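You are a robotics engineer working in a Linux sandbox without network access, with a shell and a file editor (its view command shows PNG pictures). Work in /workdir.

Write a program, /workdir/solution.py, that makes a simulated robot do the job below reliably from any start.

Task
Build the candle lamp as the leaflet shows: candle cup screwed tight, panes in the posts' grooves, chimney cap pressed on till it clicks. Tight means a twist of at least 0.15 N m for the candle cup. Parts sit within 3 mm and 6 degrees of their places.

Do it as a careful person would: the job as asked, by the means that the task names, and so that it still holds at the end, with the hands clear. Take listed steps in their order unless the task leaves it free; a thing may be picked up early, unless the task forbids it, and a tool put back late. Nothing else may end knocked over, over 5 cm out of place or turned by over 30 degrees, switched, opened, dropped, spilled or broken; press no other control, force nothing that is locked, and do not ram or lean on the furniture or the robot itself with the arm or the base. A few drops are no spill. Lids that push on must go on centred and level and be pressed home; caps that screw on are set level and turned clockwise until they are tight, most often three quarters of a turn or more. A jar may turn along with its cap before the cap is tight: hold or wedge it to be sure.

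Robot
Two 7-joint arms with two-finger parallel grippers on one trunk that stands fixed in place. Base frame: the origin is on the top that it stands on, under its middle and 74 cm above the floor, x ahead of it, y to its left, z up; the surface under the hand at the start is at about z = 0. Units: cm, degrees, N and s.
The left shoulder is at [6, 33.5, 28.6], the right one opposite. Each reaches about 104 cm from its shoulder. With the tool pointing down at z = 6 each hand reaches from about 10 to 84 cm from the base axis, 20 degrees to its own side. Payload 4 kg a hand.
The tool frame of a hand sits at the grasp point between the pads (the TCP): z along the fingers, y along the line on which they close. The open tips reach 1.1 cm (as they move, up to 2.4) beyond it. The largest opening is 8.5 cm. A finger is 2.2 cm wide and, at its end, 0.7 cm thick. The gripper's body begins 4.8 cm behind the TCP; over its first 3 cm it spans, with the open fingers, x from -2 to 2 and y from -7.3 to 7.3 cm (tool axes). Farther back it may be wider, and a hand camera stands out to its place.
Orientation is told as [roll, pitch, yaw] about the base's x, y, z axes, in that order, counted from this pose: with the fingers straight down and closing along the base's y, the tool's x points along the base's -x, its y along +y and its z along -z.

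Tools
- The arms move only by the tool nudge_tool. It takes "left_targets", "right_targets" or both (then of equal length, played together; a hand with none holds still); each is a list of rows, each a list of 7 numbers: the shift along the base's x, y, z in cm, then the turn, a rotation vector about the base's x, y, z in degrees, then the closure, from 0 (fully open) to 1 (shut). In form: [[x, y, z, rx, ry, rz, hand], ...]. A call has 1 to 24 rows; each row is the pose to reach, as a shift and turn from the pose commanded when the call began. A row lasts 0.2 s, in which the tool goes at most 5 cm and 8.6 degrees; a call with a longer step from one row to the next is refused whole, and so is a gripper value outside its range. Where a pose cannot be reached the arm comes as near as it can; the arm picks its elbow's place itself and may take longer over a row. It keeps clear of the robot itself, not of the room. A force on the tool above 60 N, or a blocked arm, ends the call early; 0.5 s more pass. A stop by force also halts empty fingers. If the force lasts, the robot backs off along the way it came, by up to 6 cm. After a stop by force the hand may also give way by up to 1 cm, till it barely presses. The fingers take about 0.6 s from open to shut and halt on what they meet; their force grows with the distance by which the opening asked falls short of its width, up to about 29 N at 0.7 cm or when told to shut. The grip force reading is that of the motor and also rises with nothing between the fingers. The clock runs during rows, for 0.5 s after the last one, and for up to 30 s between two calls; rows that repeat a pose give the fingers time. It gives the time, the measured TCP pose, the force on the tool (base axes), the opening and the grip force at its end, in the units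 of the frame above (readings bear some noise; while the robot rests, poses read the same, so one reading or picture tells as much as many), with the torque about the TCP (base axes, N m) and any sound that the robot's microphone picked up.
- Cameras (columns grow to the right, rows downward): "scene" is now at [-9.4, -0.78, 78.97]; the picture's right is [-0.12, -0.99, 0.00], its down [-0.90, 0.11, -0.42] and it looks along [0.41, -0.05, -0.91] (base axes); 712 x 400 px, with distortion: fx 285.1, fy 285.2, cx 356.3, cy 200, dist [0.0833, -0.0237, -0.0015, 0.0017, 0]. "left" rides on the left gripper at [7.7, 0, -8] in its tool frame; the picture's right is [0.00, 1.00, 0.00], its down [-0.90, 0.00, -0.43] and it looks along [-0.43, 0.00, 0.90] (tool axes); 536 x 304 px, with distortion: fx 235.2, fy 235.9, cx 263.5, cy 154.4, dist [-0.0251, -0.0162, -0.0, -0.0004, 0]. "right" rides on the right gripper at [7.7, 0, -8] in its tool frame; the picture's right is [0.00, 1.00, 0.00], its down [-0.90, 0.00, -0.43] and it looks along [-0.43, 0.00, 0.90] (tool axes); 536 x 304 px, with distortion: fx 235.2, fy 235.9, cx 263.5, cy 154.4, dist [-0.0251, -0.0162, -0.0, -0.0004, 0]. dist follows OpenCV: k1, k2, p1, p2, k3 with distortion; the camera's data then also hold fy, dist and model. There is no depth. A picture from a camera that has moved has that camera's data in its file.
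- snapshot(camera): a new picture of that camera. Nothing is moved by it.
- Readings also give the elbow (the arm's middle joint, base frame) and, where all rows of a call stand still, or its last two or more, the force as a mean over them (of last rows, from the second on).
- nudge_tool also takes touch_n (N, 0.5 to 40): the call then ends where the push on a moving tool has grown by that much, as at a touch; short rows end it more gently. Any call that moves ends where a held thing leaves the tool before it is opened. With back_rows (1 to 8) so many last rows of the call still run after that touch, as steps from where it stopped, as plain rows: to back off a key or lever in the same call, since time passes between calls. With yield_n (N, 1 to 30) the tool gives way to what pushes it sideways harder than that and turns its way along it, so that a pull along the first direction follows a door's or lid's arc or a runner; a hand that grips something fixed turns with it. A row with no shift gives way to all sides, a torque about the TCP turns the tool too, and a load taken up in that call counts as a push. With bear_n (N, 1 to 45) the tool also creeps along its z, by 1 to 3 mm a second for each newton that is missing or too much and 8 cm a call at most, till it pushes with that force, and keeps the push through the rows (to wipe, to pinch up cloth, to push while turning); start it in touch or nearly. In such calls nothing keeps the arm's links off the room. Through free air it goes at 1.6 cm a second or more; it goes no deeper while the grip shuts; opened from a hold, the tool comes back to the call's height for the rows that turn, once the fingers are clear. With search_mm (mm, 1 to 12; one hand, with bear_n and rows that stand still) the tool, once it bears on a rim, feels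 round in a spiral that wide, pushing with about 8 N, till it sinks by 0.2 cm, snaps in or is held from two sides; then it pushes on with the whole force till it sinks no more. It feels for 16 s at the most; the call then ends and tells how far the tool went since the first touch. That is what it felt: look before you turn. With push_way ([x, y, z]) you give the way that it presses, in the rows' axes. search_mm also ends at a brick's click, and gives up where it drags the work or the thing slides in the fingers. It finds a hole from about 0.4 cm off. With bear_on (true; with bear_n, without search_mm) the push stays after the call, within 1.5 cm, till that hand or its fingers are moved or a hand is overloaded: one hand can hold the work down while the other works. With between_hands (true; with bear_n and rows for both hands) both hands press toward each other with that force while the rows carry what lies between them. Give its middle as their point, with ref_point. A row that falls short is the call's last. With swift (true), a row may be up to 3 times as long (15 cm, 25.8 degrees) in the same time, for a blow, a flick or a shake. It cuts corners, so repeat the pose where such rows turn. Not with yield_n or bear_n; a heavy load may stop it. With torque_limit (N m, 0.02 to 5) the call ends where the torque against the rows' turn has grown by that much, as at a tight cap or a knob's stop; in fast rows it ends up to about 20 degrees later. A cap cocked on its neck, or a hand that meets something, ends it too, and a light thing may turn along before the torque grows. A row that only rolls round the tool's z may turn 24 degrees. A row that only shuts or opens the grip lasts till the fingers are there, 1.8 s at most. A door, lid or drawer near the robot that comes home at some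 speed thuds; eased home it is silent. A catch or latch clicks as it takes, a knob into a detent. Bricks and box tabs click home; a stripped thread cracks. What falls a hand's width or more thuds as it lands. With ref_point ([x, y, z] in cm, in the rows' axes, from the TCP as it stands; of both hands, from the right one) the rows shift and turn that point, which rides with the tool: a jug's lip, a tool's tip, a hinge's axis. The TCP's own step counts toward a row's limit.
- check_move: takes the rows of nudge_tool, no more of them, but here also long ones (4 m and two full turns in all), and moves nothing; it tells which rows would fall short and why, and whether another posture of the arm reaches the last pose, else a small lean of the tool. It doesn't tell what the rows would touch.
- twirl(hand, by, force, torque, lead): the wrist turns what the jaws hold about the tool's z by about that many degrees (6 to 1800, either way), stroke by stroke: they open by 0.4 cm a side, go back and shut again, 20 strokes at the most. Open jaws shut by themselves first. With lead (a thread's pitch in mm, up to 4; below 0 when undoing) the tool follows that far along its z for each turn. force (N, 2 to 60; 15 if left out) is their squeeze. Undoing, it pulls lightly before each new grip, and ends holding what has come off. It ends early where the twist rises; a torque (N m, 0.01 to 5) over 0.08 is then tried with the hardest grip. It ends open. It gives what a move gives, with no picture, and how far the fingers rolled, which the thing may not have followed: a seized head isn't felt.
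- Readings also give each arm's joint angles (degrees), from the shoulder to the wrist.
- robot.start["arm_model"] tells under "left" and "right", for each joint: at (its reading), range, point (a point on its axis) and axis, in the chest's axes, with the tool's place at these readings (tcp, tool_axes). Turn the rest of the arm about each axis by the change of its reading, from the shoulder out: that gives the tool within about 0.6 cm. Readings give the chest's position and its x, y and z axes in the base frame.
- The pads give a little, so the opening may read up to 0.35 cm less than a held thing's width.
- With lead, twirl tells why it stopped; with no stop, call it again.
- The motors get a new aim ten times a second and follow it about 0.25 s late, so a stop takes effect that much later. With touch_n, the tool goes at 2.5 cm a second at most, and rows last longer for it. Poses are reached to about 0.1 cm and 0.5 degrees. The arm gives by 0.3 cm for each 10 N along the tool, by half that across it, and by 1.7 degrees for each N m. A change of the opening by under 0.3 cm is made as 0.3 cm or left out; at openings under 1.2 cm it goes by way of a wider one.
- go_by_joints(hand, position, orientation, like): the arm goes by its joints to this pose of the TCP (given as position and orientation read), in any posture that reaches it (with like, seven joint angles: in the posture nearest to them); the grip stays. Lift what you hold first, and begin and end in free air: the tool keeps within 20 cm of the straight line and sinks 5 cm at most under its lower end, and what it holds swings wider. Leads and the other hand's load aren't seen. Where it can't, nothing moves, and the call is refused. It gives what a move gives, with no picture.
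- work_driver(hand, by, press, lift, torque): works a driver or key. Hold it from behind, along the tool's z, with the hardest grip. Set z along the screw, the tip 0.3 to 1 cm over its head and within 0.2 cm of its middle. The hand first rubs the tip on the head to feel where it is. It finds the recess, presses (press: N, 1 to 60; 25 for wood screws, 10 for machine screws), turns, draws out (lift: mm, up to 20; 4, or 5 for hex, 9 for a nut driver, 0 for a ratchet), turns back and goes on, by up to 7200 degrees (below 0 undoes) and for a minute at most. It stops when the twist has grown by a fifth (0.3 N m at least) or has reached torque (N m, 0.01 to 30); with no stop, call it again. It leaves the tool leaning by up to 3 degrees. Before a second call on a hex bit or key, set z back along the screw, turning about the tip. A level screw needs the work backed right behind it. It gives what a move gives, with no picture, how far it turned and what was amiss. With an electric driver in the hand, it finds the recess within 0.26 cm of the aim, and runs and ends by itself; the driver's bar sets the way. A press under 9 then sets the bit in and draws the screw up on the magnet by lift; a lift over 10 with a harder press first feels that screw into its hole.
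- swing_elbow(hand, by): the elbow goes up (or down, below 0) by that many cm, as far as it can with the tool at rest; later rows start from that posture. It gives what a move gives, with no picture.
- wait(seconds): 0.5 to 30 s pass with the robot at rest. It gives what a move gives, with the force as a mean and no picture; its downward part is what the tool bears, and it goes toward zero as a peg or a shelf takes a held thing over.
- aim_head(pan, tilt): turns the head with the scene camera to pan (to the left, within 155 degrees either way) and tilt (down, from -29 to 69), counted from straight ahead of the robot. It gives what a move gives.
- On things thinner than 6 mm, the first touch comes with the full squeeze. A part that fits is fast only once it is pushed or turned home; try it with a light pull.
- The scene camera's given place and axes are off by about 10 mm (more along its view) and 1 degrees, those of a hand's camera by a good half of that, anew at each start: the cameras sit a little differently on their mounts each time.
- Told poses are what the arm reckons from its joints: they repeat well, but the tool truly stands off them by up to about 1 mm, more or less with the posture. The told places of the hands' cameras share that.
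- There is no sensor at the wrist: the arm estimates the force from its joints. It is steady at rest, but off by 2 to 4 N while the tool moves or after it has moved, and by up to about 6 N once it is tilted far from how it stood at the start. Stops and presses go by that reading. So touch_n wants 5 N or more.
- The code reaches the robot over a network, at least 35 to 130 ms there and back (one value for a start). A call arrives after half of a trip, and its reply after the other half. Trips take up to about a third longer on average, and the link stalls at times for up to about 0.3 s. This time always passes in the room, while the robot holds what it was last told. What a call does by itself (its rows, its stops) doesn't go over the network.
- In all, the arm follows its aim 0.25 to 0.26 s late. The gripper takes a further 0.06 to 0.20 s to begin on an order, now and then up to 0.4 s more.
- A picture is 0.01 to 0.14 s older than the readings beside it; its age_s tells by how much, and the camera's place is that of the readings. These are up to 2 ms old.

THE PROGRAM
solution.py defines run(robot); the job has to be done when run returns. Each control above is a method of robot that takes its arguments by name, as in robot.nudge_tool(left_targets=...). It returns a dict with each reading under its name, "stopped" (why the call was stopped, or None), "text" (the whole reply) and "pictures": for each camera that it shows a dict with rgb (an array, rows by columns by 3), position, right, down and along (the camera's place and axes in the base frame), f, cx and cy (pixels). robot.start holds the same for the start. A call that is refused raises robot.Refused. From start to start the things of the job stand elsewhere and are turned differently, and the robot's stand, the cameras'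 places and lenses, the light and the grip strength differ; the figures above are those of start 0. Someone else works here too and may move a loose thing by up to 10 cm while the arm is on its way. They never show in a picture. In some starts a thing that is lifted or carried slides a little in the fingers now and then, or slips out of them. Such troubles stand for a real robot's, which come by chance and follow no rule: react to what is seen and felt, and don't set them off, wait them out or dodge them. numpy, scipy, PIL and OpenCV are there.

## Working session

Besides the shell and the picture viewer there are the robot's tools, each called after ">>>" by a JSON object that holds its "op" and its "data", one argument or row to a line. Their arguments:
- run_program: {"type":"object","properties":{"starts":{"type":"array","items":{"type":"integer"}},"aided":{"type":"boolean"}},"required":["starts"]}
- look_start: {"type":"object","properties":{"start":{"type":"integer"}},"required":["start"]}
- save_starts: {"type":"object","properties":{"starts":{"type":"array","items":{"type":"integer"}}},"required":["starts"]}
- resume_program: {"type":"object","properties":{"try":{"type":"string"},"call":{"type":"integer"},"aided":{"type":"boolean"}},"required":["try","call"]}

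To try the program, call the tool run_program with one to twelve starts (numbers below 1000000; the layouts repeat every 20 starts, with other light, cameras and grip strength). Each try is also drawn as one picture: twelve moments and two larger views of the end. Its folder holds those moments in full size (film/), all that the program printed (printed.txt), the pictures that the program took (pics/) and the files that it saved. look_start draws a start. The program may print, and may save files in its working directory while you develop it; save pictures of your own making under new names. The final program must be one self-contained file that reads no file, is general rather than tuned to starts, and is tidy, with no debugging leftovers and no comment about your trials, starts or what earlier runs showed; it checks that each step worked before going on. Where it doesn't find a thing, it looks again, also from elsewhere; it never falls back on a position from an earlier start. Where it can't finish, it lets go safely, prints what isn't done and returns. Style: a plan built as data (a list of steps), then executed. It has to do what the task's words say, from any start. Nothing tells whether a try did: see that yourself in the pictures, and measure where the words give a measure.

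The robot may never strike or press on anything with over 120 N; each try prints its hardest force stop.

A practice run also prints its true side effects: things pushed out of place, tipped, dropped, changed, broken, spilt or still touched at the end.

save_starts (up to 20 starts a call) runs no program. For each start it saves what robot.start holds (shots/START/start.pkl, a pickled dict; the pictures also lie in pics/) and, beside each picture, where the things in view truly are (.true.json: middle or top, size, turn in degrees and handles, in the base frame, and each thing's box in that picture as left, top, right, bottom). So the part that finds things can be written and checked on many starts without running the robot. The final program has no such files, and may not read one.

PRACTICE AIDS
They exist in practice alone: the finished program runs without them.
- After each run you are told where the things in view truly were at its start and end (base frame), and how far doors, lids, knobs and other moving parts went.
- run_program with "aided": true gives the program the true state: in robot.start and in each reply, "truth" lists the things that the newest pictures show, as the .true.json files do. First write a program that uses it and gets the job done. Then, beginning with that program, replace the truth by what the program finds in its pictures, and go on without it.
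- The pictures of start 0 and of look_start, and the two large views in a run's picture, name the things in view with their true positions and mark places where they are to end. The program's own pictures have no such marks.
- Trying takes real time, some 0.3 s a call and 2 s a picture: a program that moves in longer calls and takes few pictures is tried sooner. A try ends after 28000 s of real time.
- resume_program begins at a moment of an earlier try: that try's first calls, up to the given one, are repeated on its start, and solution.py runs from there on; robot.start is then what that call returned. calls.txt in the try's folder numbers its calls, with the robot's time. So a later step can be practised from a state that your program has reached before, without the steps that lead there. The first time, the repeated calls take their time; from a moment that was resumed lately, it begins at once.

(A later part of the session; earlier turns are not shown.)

View /tmp/z.png

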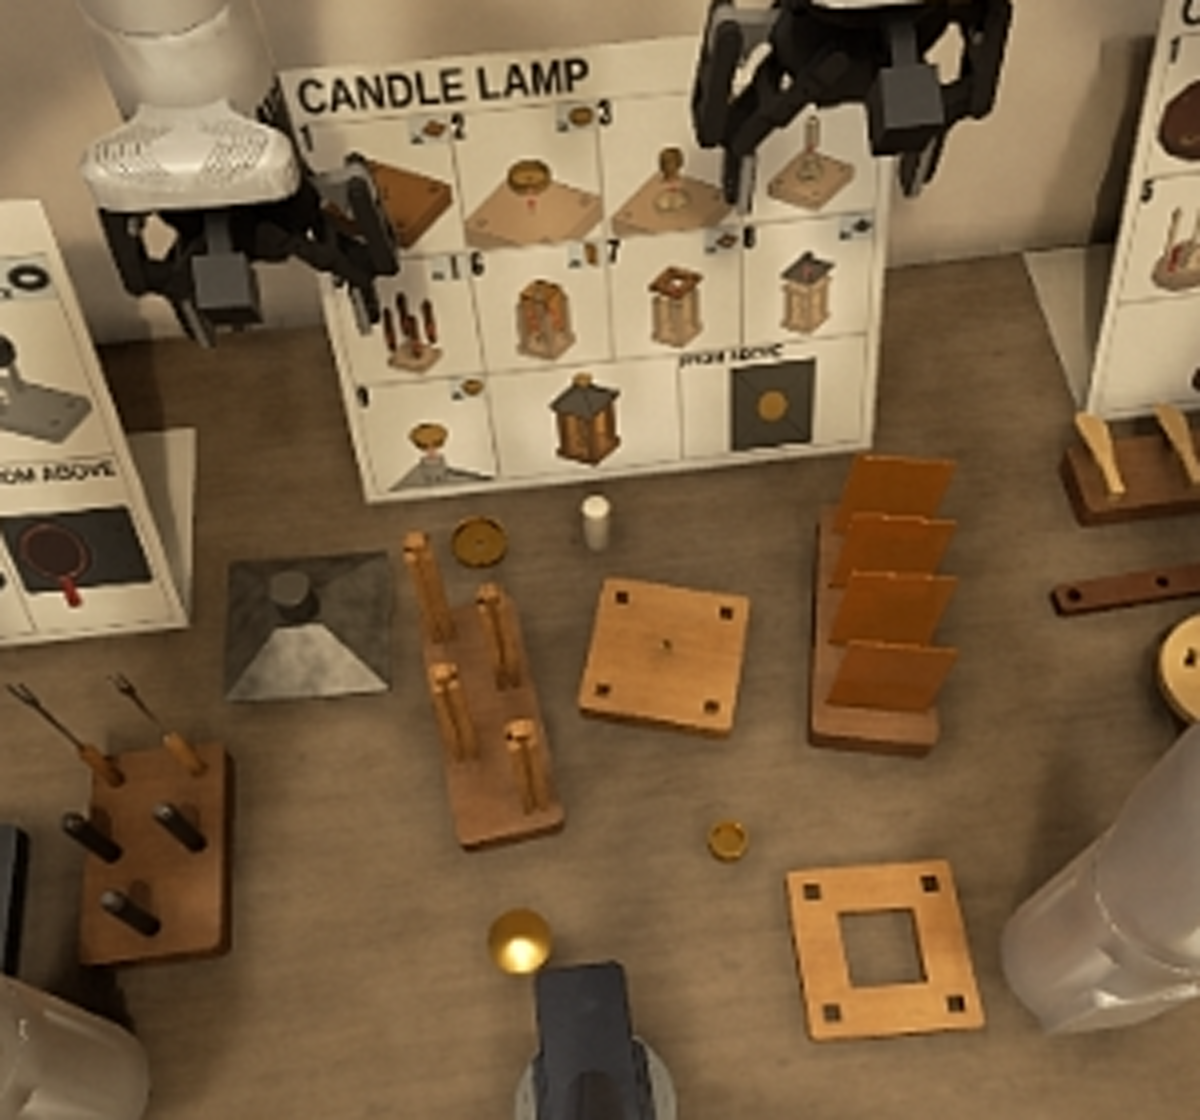

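View /tmp/m0.png

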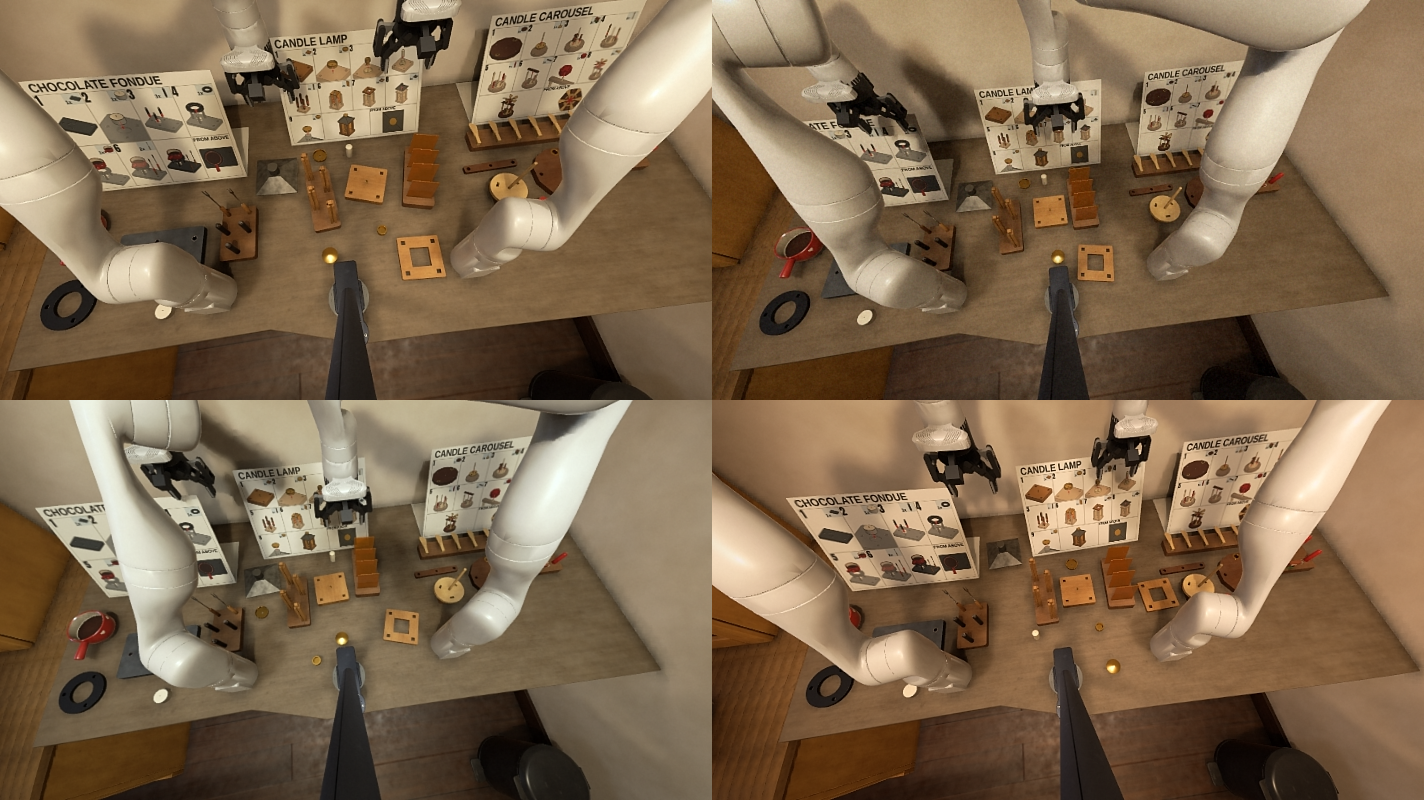

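View /tmp/m4.png

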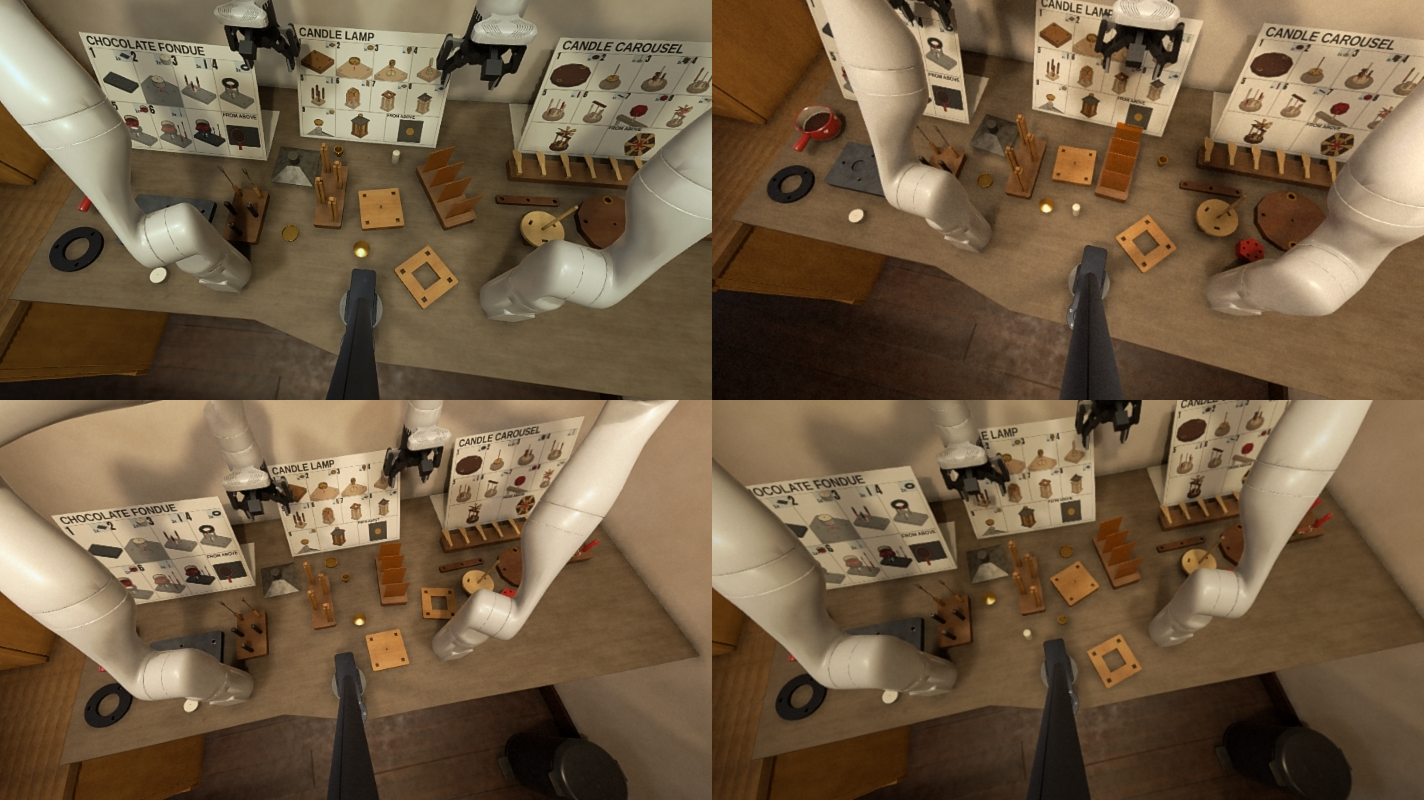

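View /tmp/m8.png

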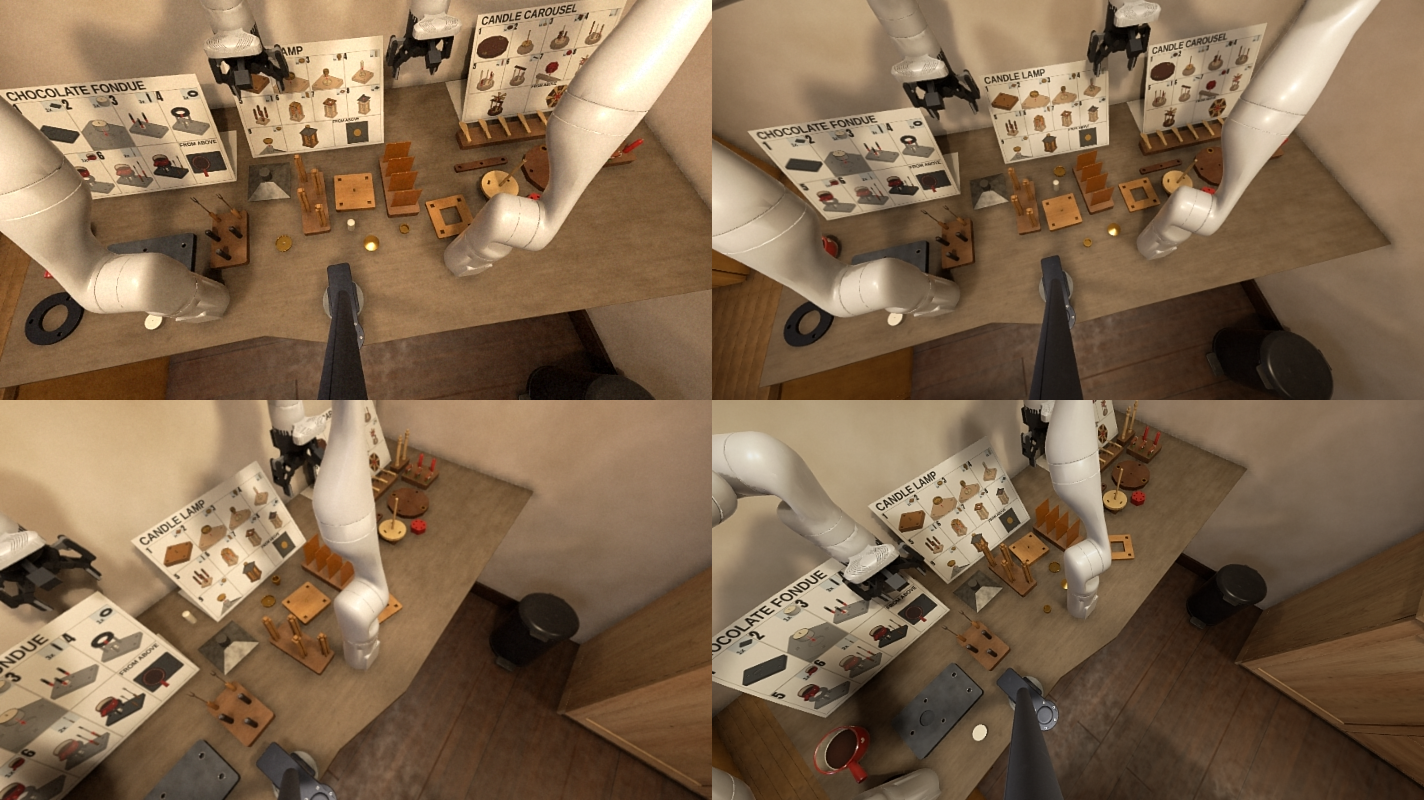

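View /tmp/m12.png

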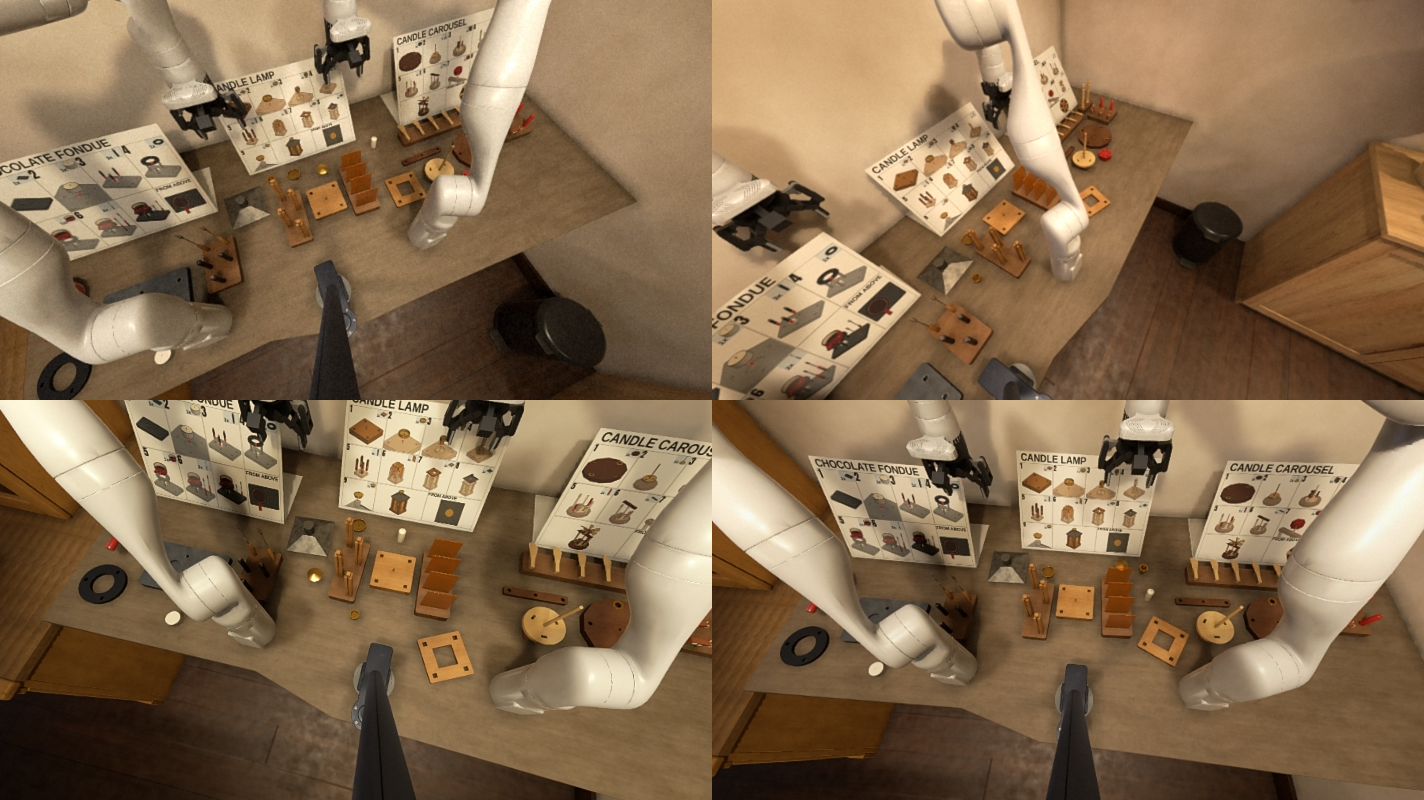

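View /tmp/m16.png

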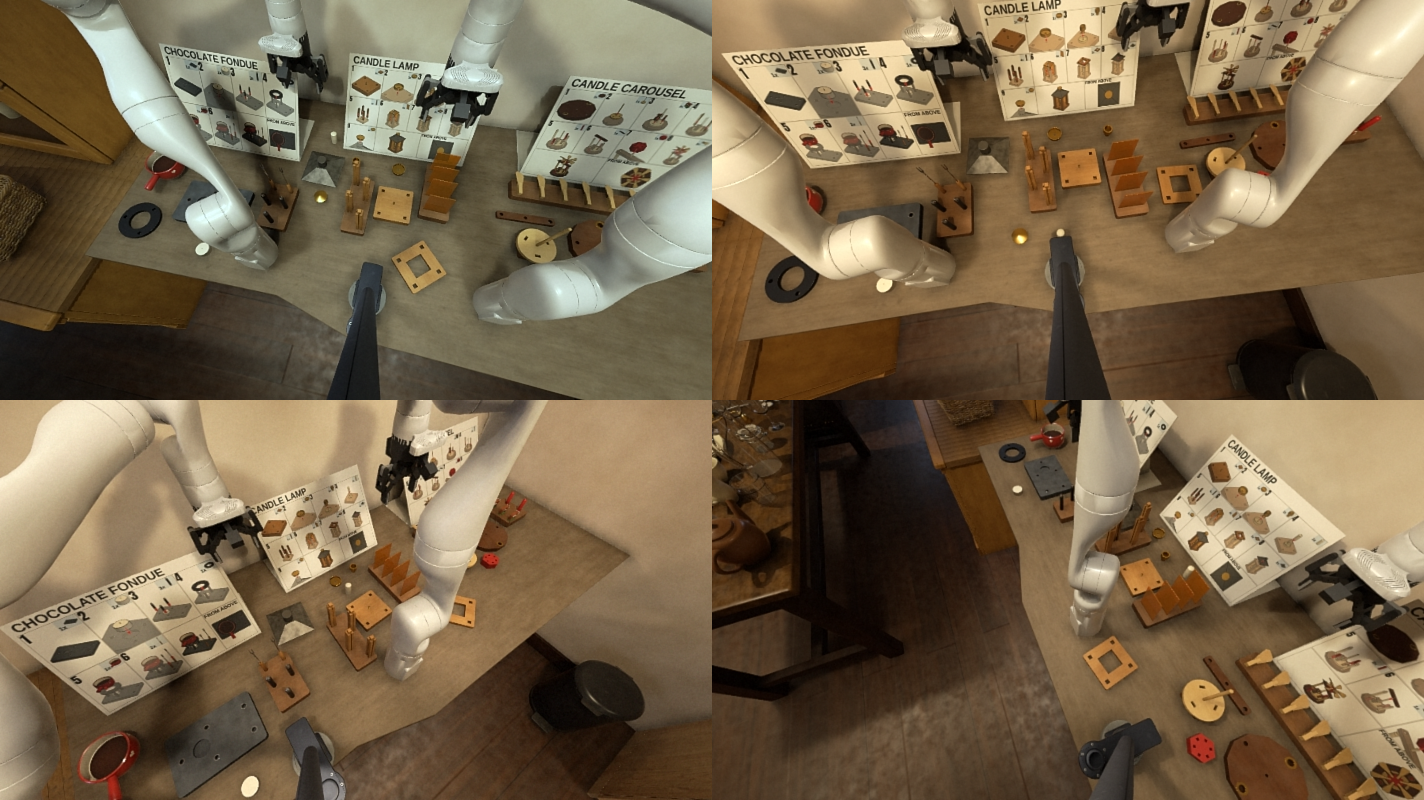

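```bash
cd /workdir; python3 - <<'E'
import pickle,numpy as np
for s in range(20):
    d=pickle.load(open(f'shots/{s}/start.pkl','rb'))
    p=d['pictures']
    print(s,d['left_position'],d['left_orientation'],d['right_position'],d['right_orientation'],d['head pan, tilt'],p['scene']['position'],p['scene']['f'],p['left']['f'],p['right']['f'],d['chest position'], d['arm_model']['left']['point'][0], d['arm_model']['right']['point'][0], p['scene']['rgb'].shape, p['left']['rgb'].shape)
E
python3 -c "import numpy,scipy,cv2,PIL;print(numpy.__version__,scipy.__version__,cv2.__version__,PIL.__version__)"; pip list 2>/dev/null; which gcc g++
```

```text
0 [44.23, 12.71, 26.27] [0.0, 0.0, 0.1] [42.17, -18.18, 34.09] [0.0, -0.1, 0.1] [-6.8, 65.4] [-9.4  -0.78 78.97] 285.1 235.2 235.2 [0.01, -0.01, 28.58] [6.0, 33.0, -12.83] [6.0, -33.0, -12.83] (400, 712, 3) (304, 536, 3)
1 [46.93, 41.59, 29.27] [0.0, 0.0, 0.0] [37.46, -3.75, 32.65] [0.0, -0.1, -0.1] [-8.6, 61.5] [-8.87 -1.08 79.44] 241.2 235.2 235.2 [-0.0, 0.01, 28.57] [6.0, 33.0, -12.83] [6.0, -33.0, -12.83] (400, 712, 3) (304, 536, 3)
2 [52.78, 35.91, 28.66] [0.0, -0.1, 0.0] [37.34, -4.48, 28.74] [0.0, -0.2, 0.0] [-8.9, 65.9] [-9.5  -1.01 78.91] 235.5 235.2 235.2 [0.0, -0.0, 28.58] [6.0, 33.0, -12.83] [6.0, -33.0, -12.83] (400, 712, 3) (304, 536, 3)
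3 [42.97, 16.42, 35.05] [0.0, 0.0, -0.1] [50.05, -21.15, 30.14] [0.0, 0.0, 0.0] [-8.8, 65.3] [-9.41 -1.02 78.98] 238.9 235.2 235.2 [-0.0, 0.0, 28.6] [6.0, 33.0, -12.83] [6.0, -33.0, -12.83] (400, 712, 3) (304, 536, 3)
4 [47.97, 25.49, 28.59] [0.1, 0.0, 0.0] [42.47, -17.7, 32.54] [0.1, -0.1, 0.0] [6.0, 64.5] [-9.25  0.72 79.08] 313.7 235.2 235.2 [-0.0, -0.0, 28.58] [6.0, 33.0, -12.83] [6.0, -33.0, -12.83] (400, 712, 3) (304, 536, 3)
5 [49.36, 51.41, 27.11] [-0.1, 0.0, -0.1] [37.62, 0.91, 33.97] [0.0, 0.0, 0.0] [14.4, 66.1] [-9.65  1.63 78.89] 294.0 235.2 235.2 [0.01, 0.01, 28.57] [6.0, 33.0, -12.83] [6.0, -33.0, -12.83] (400, 712, 3) (304, 536, 3)
6 [44.18, 12.75, 28.57] [0.0, 0.0, 0.0] [47.52, -26.35, 29.38] [0.0, 0.0, -0.1] [-10.3, 65.9] [-9.53 -1.17 78.91] 249.1 235.2 235.2 [-0.0, 0.01, 28.59] [6.0, 33.0, -12.83] [6.0, -33.0, -12.83] (400, 712, 3) (304, 536, 3)
7 [44.85, 10.11, 24.56] [0.0, 0.0, 0.1] [49.72, -21.97, 29.92] [0.0, 0.0, 0.0] [-10.5, 68.0] [-9.86 -1.13 78.66] 259.5 235.2 235.2 [-0.01, 0.01, 28.57] [6.0, 33.0, -12.83] [6.0, -33.0, -12.83] (400, 712, 3) (304, 536, 3)
8 [44.52, 11.56, 29.69] [0.0, 0.1, 0.0] [48.0, -25.48, 26.38] [0.0, 0.1, 0.0] [-7.8, 64.5] [-9.28 -0.91 79.07] 291.9 235.2 235.2 [0.01, -0.0, 28.58] [6.0, 33.0, -12.83] [6.0, -33.0, -12.83] (400, 712, 3) (304, 536, 3)
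9 [43.49, 14.85, 32.81] [0.0, 0.0, 0.0] [46.83, -27.62, 34.85] [-0.1, -0.1, 0.0] [-13.6, 63.8] [-9.32 -1.62 79.15] 238.3 235.2 235.2 [-0.01, -0.02, 28.58] [6.0, 33.0, -12.83] [6.0, -33.0, -12.83] (400, 712, 3) (304, 536, 3)
10 [54.34, -0.48, 30.53] [0.0, -0.1, 0.0] [39.18, -52.15, 32.18] [0.1, -0.1, 0.0] [-53.8, 58.9] [-11.54  -6.11  79.78] 285.1 235.2 235.2 [0.0, -0.01, 28.59] [6.0, 33.0, -12.83] [6.0, -33.0, -12.83] (400, 712, 3) (304, 536, 3)
11 [37.68, -1.17, 24.73] [0.0, -0.1, 0.0] [43.66, -58.74, 24.27] [0.0, 0.0, 0.1] [-50.1, 65.1] [-11.71  -5.14  79.  ] 235.6 235.2 235.2 [-0.01, -0.0, 28.58] [6.0, 33.0, -12.83] [6.0, -33.0, -12.83] (400, 712, 3) (304, 536, 3)
12 [44.63, 11.14, 28.66] [0.0, 0.0, 0.1] [49.08, -23.43, 30.84] [0.1, -0.1, -0.1] [-22.8, 64.6] [-9.76 -2.62 79.06] 244.9 235.2 235.2 [0.0, 0.0, 28.57] [6.0, 33.0, -12.83] [6.0, -33.0, -12.83] (400, 712, 3) (304, 536, 3)
13 [54.36, -1.18, 30.72] [0.0, -0.1, 0.0] [46.01, -59.52, 27.36] [0.0, 0.0, 0.1] [-58.0, 53.5] [-11.63  -7.01  80.51] 240.8 235.2 235.2 [-0.0, -0.0, 28.57] [6.0, 33.0, -12.83] [6.0, -33.0, -12.83] (400, 712, 3) (304, 536, 3)
14 [43.77, 32.21, 28.13] [0.0, 0.0, 0.2] [53.56, -9.1, 27.59] [0.0, -0.1, 0.0] [14.7, 67.8] [-9.91  1.6  78.7 ] 302.2 235.2 235.2 [-0.01, 0.0, 28.56] [6.0, 33.0, -12.83] [6.0, -33.0, -12.83] (400, 712, 3) (304, 536, 3)
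15 [44.34, 31.51, 28.83] [0.0, -0.2, -0.1] [45.25, -8.22, 34.55] [0.0, 0.0, -0.1] [5.6, 62.6] [-8.97  0.69 79.3 ] 271.0 235.2 235.2 [-0.01, -0.01, 28.59] [6.0, 33.0, -12.83] [6.0, -33.0, -12.83] (400, 712, 3) (304, 536, 3)
16 [46.79, 27.68, 27.63] [0.0, 0.0, 0.1] [36.37, -9.71, 34.37] [0.0, 0.0, 0.0] [12.3, 63.6] [-9.24  1.47 79.18] 271.0 235.2 235.2 [0.01, -0.01, 28.58] [6.0, 33.0, -12.83] [6.0, -33.0, -12.83] (400, 712, 3) (304, 536, 3)
17 [42.77, 16.85, 26.5] [0.0, 0.0, 0.0] [47.84, -25.72, 25.49] [0.0, 0.0, 0.0] [-8.3, 68.8] [-9.93 -0.88 78.59] 285.1 235.2 235.2 [-0.0, 0.01, 28.59] [6.0, 33.0, -12.83] [6.0, -33.0, -12.83] (400, 712, 3) (304, 536, 3)
18 [45.23, -8.38, 30.38] [0.0, -0.1, 0.0] [35.98, -51.42, 34.74] [-0.1, 0.0, 0.0] [-35.1, 57.5] [-9.66 -4.46 79.97] 262.6 235.2 235.2 [0.01, -0.01, 28.57] [6.0, 33.0, -12.83] [6.0, -33.0, -12.83] (400, 712, 3) (304, 536, 3)
19 [17.05, 66.23, 33.29] [0.0, -0.1, -0.1] [45.01, 9.02, 27.82] [0.0, 0.0, 0.0] [67.4, 63.9] [-13.36   6.34  79.14] 272.8 235.2 235.2 [0.0, 0.0, 28.59] [6.0, 33.0, -12.83] [6.0, -33.0, -12.83] (400, 712, 3) (304, 536, 3)
2.3.5 1.16.1 4.12.0 12.3.0which: no gcc in (/usr/local/sbin:/usr/local/bin:/usr/sbin:/usr/bin:/sbin:/bin)
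which: no g++ in (/usr/local/sbin:/usr/local/bin:/usr/sbin:/usr/bin:/sbin:/bin)
```

```bash
mkdir -p /workdir/dev && cd /workdir/dev && cat > base.py <<'E'
import numpy as np, cv2, pickle
from scipy.spatial.transform import Rotation as Rot
R0=np.diag([-1.,1,-1])
def rpy2R(o): return Rot.from_euler('xyz',o,degrees=True).as_matrix()@R0
def Rz(a): return Rot.from_euler('z',a,degrees=True).as_matrix()
def Ry(a): return Rot.from_euler('y',a,degrees=True).as_matrix()
def Rx(a): return Rot.from_euler('x',a,degrees=True).as_matrix()
class Arm:
    def __init__(s,robot,name):
        s.r=robot; s.n=name; s.p=np.array(robot.start[name+'_position'],float); s.R=rpy2R(robot.start[name+'_orientation']); s.g=0.; s.last=robot.start
    def go(s,p=None,R=None,g=None,step=4.5,ast=8,hold=0,**kw):
        p=s.p if p is None else np.array(p,float); R=s.R if R is None else R
        if g is not None: s.g=g
        rv=Rot.from_matrix(R@s.R.T).as_rotvec(degrees=True)
        n=max(1,int(np.ceil(max(np.linalg.norm(p-s.p)/step,np.linalg.norm(rv)/ast))))
        d=p-s.p; i=0
        while i<n:
            m=min(24-hold,n-i)
            rows=[list(d*k/n)+list(rv*k/n)+[s.g] for k in range(1,m+1)]
            rows+=[rows[-1]]*hold
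            rep=s.r.nudge_tool(**{s.n+'_targets':[[float(v) for v in r] for r in rows]},**kw)
            s.last=rep
            s.p=s.p+d*m/n; s.R=Rot.from_rotvec(rv*m/n,degrees=True).as_matrix()@s.R; i+=m
            if rep['stopped']:
                print('STOP',rep['stopped']); s.p=np.array(rep[s.n+'_position']); s.R=rpy2R(rep[s.n+'_orientation']); break
        return rep
    def cam_at(s,target,dist,yaw,elev):
        # camera looks along heading yaw, elev degrees below level
        R=Rz(yaw)@Ry(-(64.5-elev))@R0
        al=R@np.array([-.43,0,.9028]); c=np.array(target)-al*dist
        return c-R@np.array([7.7,0,-8]),R
E
cat > ex1.py <<'E'
def run(robot):
    L=Arm(robot,'left'); Rr=Arm(robot,'right')
    print(robot.start.keys()); print(robot.start.get('truth'))
    rep=L.go([35,35,35]); print(rep['text']); print(rep.keys(), rep['pictures'].keys())
    shots={}
    def shot(a,name):
        r=robot.snapshot(camera=a.n); shots[name]=(r['pictures'][a.n],r.get('truth'),r[a.n+'_position'],r[a.n+'_orientation']); return r
    Rr.go([30,-10,35])
    for i,(t,d) in enumerate([([58,-8,13],30),([60,0,20],19),([60,-16,20],19),([55,0,11],21),([55,-16,11],21)]):
        p,R=Rr.cam_at(t,d,0,38); print(p)
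        rep=Rr.go(p,R); print(rep['right_position'],rep['right_orientation'])
        r=shot(Rr,f'leaf{i}')
    print(r['text']); print(r.keys())
    pickle.dump(shots,open('shots.pkl','wb'))
E
cat base.py ex1.py > ../solution.py
```

```text
(no output)
```

>>> {"op": "run_program", "data": {
  "starts": [6],
  "aided": true
}}

```text
start 6: the program crashed; ended at 7 s after 4 calls; force stops 0; side effects: none; picture: runs/002_start6/film.png
truly, at the start (base frame, cm): lamp foot middle [7.9, -13.5, 1.7], turned 91.0 degrees; drip dish middle [44.3, -1.0, 0.5], turned -63.0 degrees; lamp candle middle [41.9, 7.7, 2.5], turned 149.0 degrees; grooved post middle [21.0, 2.6, 8.2], turned 90.0 degrees; grooved post middle [26.0, 6.6, 8.2], turned 180.0 degrees; grooved post middle [31.0, 2.6, 8.2], turned 90.0 degrees; grooved post middle [36.0, 6.6, 8.2], turned 90.0 degrees; amber pane middle [25.0, -20.2, 6.9], turned -96.0 degrees; amber pane middle [30.2, -20.8, 6.9], turned -96.0 degrees; amber pane middle [35.0, -21.2, 6.9], turned -96.0 degrees; amber pane middle [39.9, -21.8, 6.9], turned -96.0 degrees; lamp top frame middle [20.4, -35.1, 0.6], turned -103.0 degrees; lamp roof middle [40.3, 18.3, 3.3], turned -88.0 degrees; candle cup middle [35.7, -5.2, 1.5], turned -167.0 degrees; chimney cap middle [19.8, -7.1, 1.1], turned -154.0 degrees; lamp leaflet middle [59.4, -8.0, 13.3], turned -90.0 degrees
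truly, at the end (base frame, cm): lamp foot middle [7.9, -13.5, 1.7], turned 91.0 degrees; drip dish middle [44.3, -1.0, 0.5], turned -63.0 degrees; lamp candle middle [41.9, 7.7, 2.5], turned 149.0 degrees; grooved post middle [21.0, 2.6, 8.2], turned 90.0 degrees; grooved post middle [26.0, 6.6, 8.2], turned 180.0 degrees; grooved post middle [31.0, 2.6, 8.2], turned 90.0 degrees; grooved post middle [36.0, 6.6, 8.2], turned 90.0 degrees; amber pane middle [25.0, -20.2, 6.9], turned -96.0 degrees; amber pane middle [30.2, -20.8, 6.9], turned -96.0 degrees; amber pane middle [35.0, -21.2, 6.9], turned -96.0 degrees; amber pane middle [39.9, -21.8, 6.9], turned -96.0 degrees; lamp top frame middle [20.4, -35.1, 0.6], turned -103.0 degrees; lamp roof middle [40.3, 18.3, 3.3], turned -88.0 degrees; candle cup middle [35.7, -5.2, 1.5], turned -167.0 degrees; chimney cap middle [19.8, -7.1, 1.1], turned -154.0 degrees; lamp leaflet middle [59.4, -8.0, 13.3], turned -90.0 degrees
e': 'lamp roof', 'centre': [40.3, 18.3, 3.3], 'size': [12.4, 12.4, 6.6], 'yaw': -88.0, 'tilt': 0, 'foot_top_z': [0.0, 6.6]}, {'name': 'candle cup', 'centre': [35.7, -5.2, 1.5], 'size': [2.7, 2.7, 3.0], 'yaw': -167.0, 'tilt': 0, 'foot_top_z': [0.0, 3.0]}, {'name': 'chimney cap', 'centre': [19.8, -7.1, 1.1], 'size': [4.4, 4.4, 2.1], 'yaw': -154.0, 'tilt': 0, 'foot_top_z': [0.0, 2.1]}, {'name': 'lamp leaflet', 'centre': [59.4, -8.0, 13.3], 'size': [42.0, 19.3, 26.5], 'yaw': -90.0, 'tilt': 0, 'foot_top_z': [0.0, 26.5]}]
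t: 3.4
left_position: [34.88, 35.02, 35.02]
left_orientation: [-0.3, -0.2, 0.0]
left_contact_force: [0.3, 1.2, 0.3]
left_wrist_torque: [-0.25, 0.01, 0.1]
left_grip_width: 8.53
left_finger_force: 0.1
left_joint angles: [-74.9, 33.1, -111.1, 100.1, 30.5, 92.3, 141.8]
left_elbow: [10.5, 55.01, 64.19]
right_position: [47.52, -26.36, 29.37]
right_orientation: [0.0, 0.0, -0.1]
right_contact_force: [1.2, -0.8, 0.6]
right_wrist_torque: [-0.01, 0.22, 0.0]
right_grip_width: 8.53
right_finger_force: 0.0
right_joint angles: [-36.3, 37.1, -79.5, 88.0, 36.4, 85.2, 135.9]
right_elbow: [25.4, -48.6, 62.5]
left joints allow a turn about the tool's z of: [60.0, -360.0]
chest position: [-0.0, 0.01, 28.59]
chest axes: [[1.0, 0.0001, 0.0], [-0.0001, 1.0, 0.0], [0.0, 0.0, 1.0]]
head pan, tilt: [-10.3, 65.9]
dict_keys(['stopped', 'text', 't', 'left_position', 'left_orientation', 'left_contact_force', 'left_wrist_torque', 'left_grip_width', 'left_finger_force', 'left_joint angles', 'left_elbow', 'right_position', 'right_orientation', 'right_contact_force', 'right_wrist_torque', 'right_grip_width', 'right_finger_force', 'right_joint angles', 'right_elbow', "left joints allow a turn about the tool's z of", 'chest position', 'chest axes', 'head pan, tilt', 'truth', 'pictures']) dict_keys([])
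[44.83110225 -8.         27.75869873]
[44.8, -7.99, 27.79] [0.0, -26.4, 0.2]
Traceback (most recent call last):
  File "solution.py", line 43, in run
    r=shot(Rr,f'leaf{i}')
  File "solution.py", line 38, in shot
    r=robot.snapshot(camera=a.n); shots[name]=(r['pictures'][a.n],r.get('truth'),r[a.n+'_position'],r[a.n+'_orientation']); return r
                                                                                 ~^^^^^^^^^^^^^^^^^
KeyError: 'right_position'
```

```bash
cd /workdir/dev && sed -i "s/r\[a.n+'_position'\],r\[a.n+'_orientation'\]/a.last[a.n+'_position'],a.last[a.n+'_orientation']/" ex1.py && sed -i "s/print(robot.start.keys()); print(robot.start.get('truth'))/pass/; s/print(rep\['text'\]); print(rep.keys(), rep\['pictures'\].keys())//" ex1.py && cat base.py ex1.py > ../solution.py; ls -R ../runs
```

```text
../runs:
002_start6

../runs/002_start6:
calls.txt
film
film.png
pics
printed.txt
solution.py

../runs/002_start6/film:
00_0s.png
01_0s.png
02_0s.png
03_5s.png
04_5s.png
05_5s.png
06_5s.png
07_5s.png
08_5s.png
09_7s.png
10_7s.png
11_7s.png

../runs/002_start6/pics:
000_left.json
000_left.png
000_right.json
000_right.png
000_scene.json
000_scene.png
005_right.json
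005_right.png
```

>>> {"op": "run_program", "data": {
  "starts": [6],
  "aided": true
}}

```text
start 6: the program ran to its end; ended at 13 s after 12 calls; force stops 0; side effects: none; picture: runs/003_start6/film.png
truly, at the start (base frame, cm): lamp foot middle [7.9, -13.5, 1.7], turned 91.0 degrees; drip dish middle [44.3, -1.0, 0.5], turned -63.0 degrees; lamp candle middle [41.9, 7.7, 2.5], turned 149.0 degrees; grooved post middle [21.0, 2.6, 8.2], turned 90.0 degrees; grooved post middle [26.0, 6.6, 8.2], turned 180.0 degrees; grooved post middle [31.0, 2.6, 8.2], turned 90.0 degrees; grooved post middle [36.0, 6.6, 8.2], turned 90.0 degrees; amber pane middle [25.0, -20.2, 6.9], turned -96.0 degrees; amber pane middle [30.2, -20.8, 6.9], turned -96.0 degrees; amber pane middle [35.0, -21.2, 6.9], turned -96.0 degrees; amber pane middle [39.9, -21.8, 6.9], turned -96.0 degrees; lamp top frame middle [20.4, -35.1, 0.6], turned -103.0 degrees; lamp roof middle [40.3, 18.3, 3.3], turned -88.0 degrees; candle cup middle [35.7, -5.2, 1.5], turned -167.0 degrees; chimney cap middle [19.8, -7.1, 1.1], turned -154.0 degrees; lamp leaflet middle [59.4, -8.0, 13.3], turned -90.0 degrees
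truly, at the end (base frame, cm): lamp foot middle [7.9, -13.5, 1.7], turned 91.0 degrees; drip dish middle [44.3, -1.0, 0.5], turned -63.0 degrees; lamp candle middle [41.9, 7.7, 2.5], turned 149.0 degrees; grooved post middle [21.0, 2.6, 8.2], turned 90.0 degrees; grooved post middle [26.0, 6.6, 8.2], turned 180.0 degrees; grooved post middle [31.0, 2.6, 8.2], turned 90.0 degrees; grooved post middle [36.0, 6.6, 8.2], turned 90.0 degrees; amber pane middle [25.0, -20.2, 6.9], turned -96.0 degrees; amber pane middle [30.2, -20.8, 6.9], turned -96.0 degrees; amber pane middle [35.0, -21.2, 6.9], turned -96.0 degrees; amber pane middle [39.9, -21.8, 6.9], turned -96.0 degrees; lamp top frame middle [20.4, -35.1, 0.6], turned -103.0 degrees; lamp roof middle [40.3, 18.3, 3.3], turned -88.0 degrees; candle cup middle [35.7, -5.2, 1.5], turned -167.0 degrees; chimney cap middle [19.8, -7.1, 1.1], turned -154.0 degrees; lamp leaflet middle [59.4, -8.0, 13.3], turned -90.0 degrees
[44.83110225 -8.         27.75869873]
[44.79, -7.95, 27.71] [-0.2, -26.3, 0.3]
[55.49524303  0.         27.98180023]
[55.51, 0.05, 27.95] [-0.2, -26.1, 0.3]
[ 55.49524303 -16.          27.98180023]
[55.45, -16.06, 27.98] [0.2, -26.5, 0.2]
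[48.9199447   0.         20.21396359]
[48.95, 0.02, 20.18] [-0.1, -26.4, 0.1]
[ 48.9199447  -16.          20.21396359]
[48.92, -16.02, 20.23] [0.2, -26.5, 0.1]
taken
dict_keys(['stopped', 'text', 'taken', 'truth', 'pictures'])
```

```bash
cd /workdir/runs/003_start6; ls . pics; cat calls.txt | cut -c1-200; python3 - <<'E'
import pickle,cv2,numpy as np
from PIL import Image
d=pickle.load(open('shots.pkl','rb'))
im=[cv2.resize(d[f'leaf{i}'][0]['rgb'][::-1,::-1],None,fx=1.8,fy=1.8,interpolation=cv2.INTER_CUBIC) for i in range(5)]
Image.fromarray(np.vstack([np.hstack(im[1:3]),np.hstack(im[3:5])])).save('/tmp/z.png')
Image.fromarray(im[0]).save('/tmp/z2.png')
E
```

```text
.:
calls.txt
film
film.png
pics
printed.txt
shots.pkl
solution.py

pics:
000_left.json
000_left.png
000_right.json
000_right.png
000_scene.json
000_scene.png
005_right.json
005_right.png
007_right.json
007_right.png
009_right.json
009_right.png
012_right.json
012_right.png
014_right.json
014_right.png
1 4.2 s nudge_tool
2 5.9 s nudge_tool
3 7.4 s nudge_tool
4 7.5 s snapshot
5 8.7 s nudge_tool
6 8.7 s snapshot
7 10.1 s nudge_tool
8 10.2 s snapshot
9 11.9 s nudge_tool
10 12.0 s snapshot
11 13.3 s nudge_tool
12 13.4 s snapshot
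```

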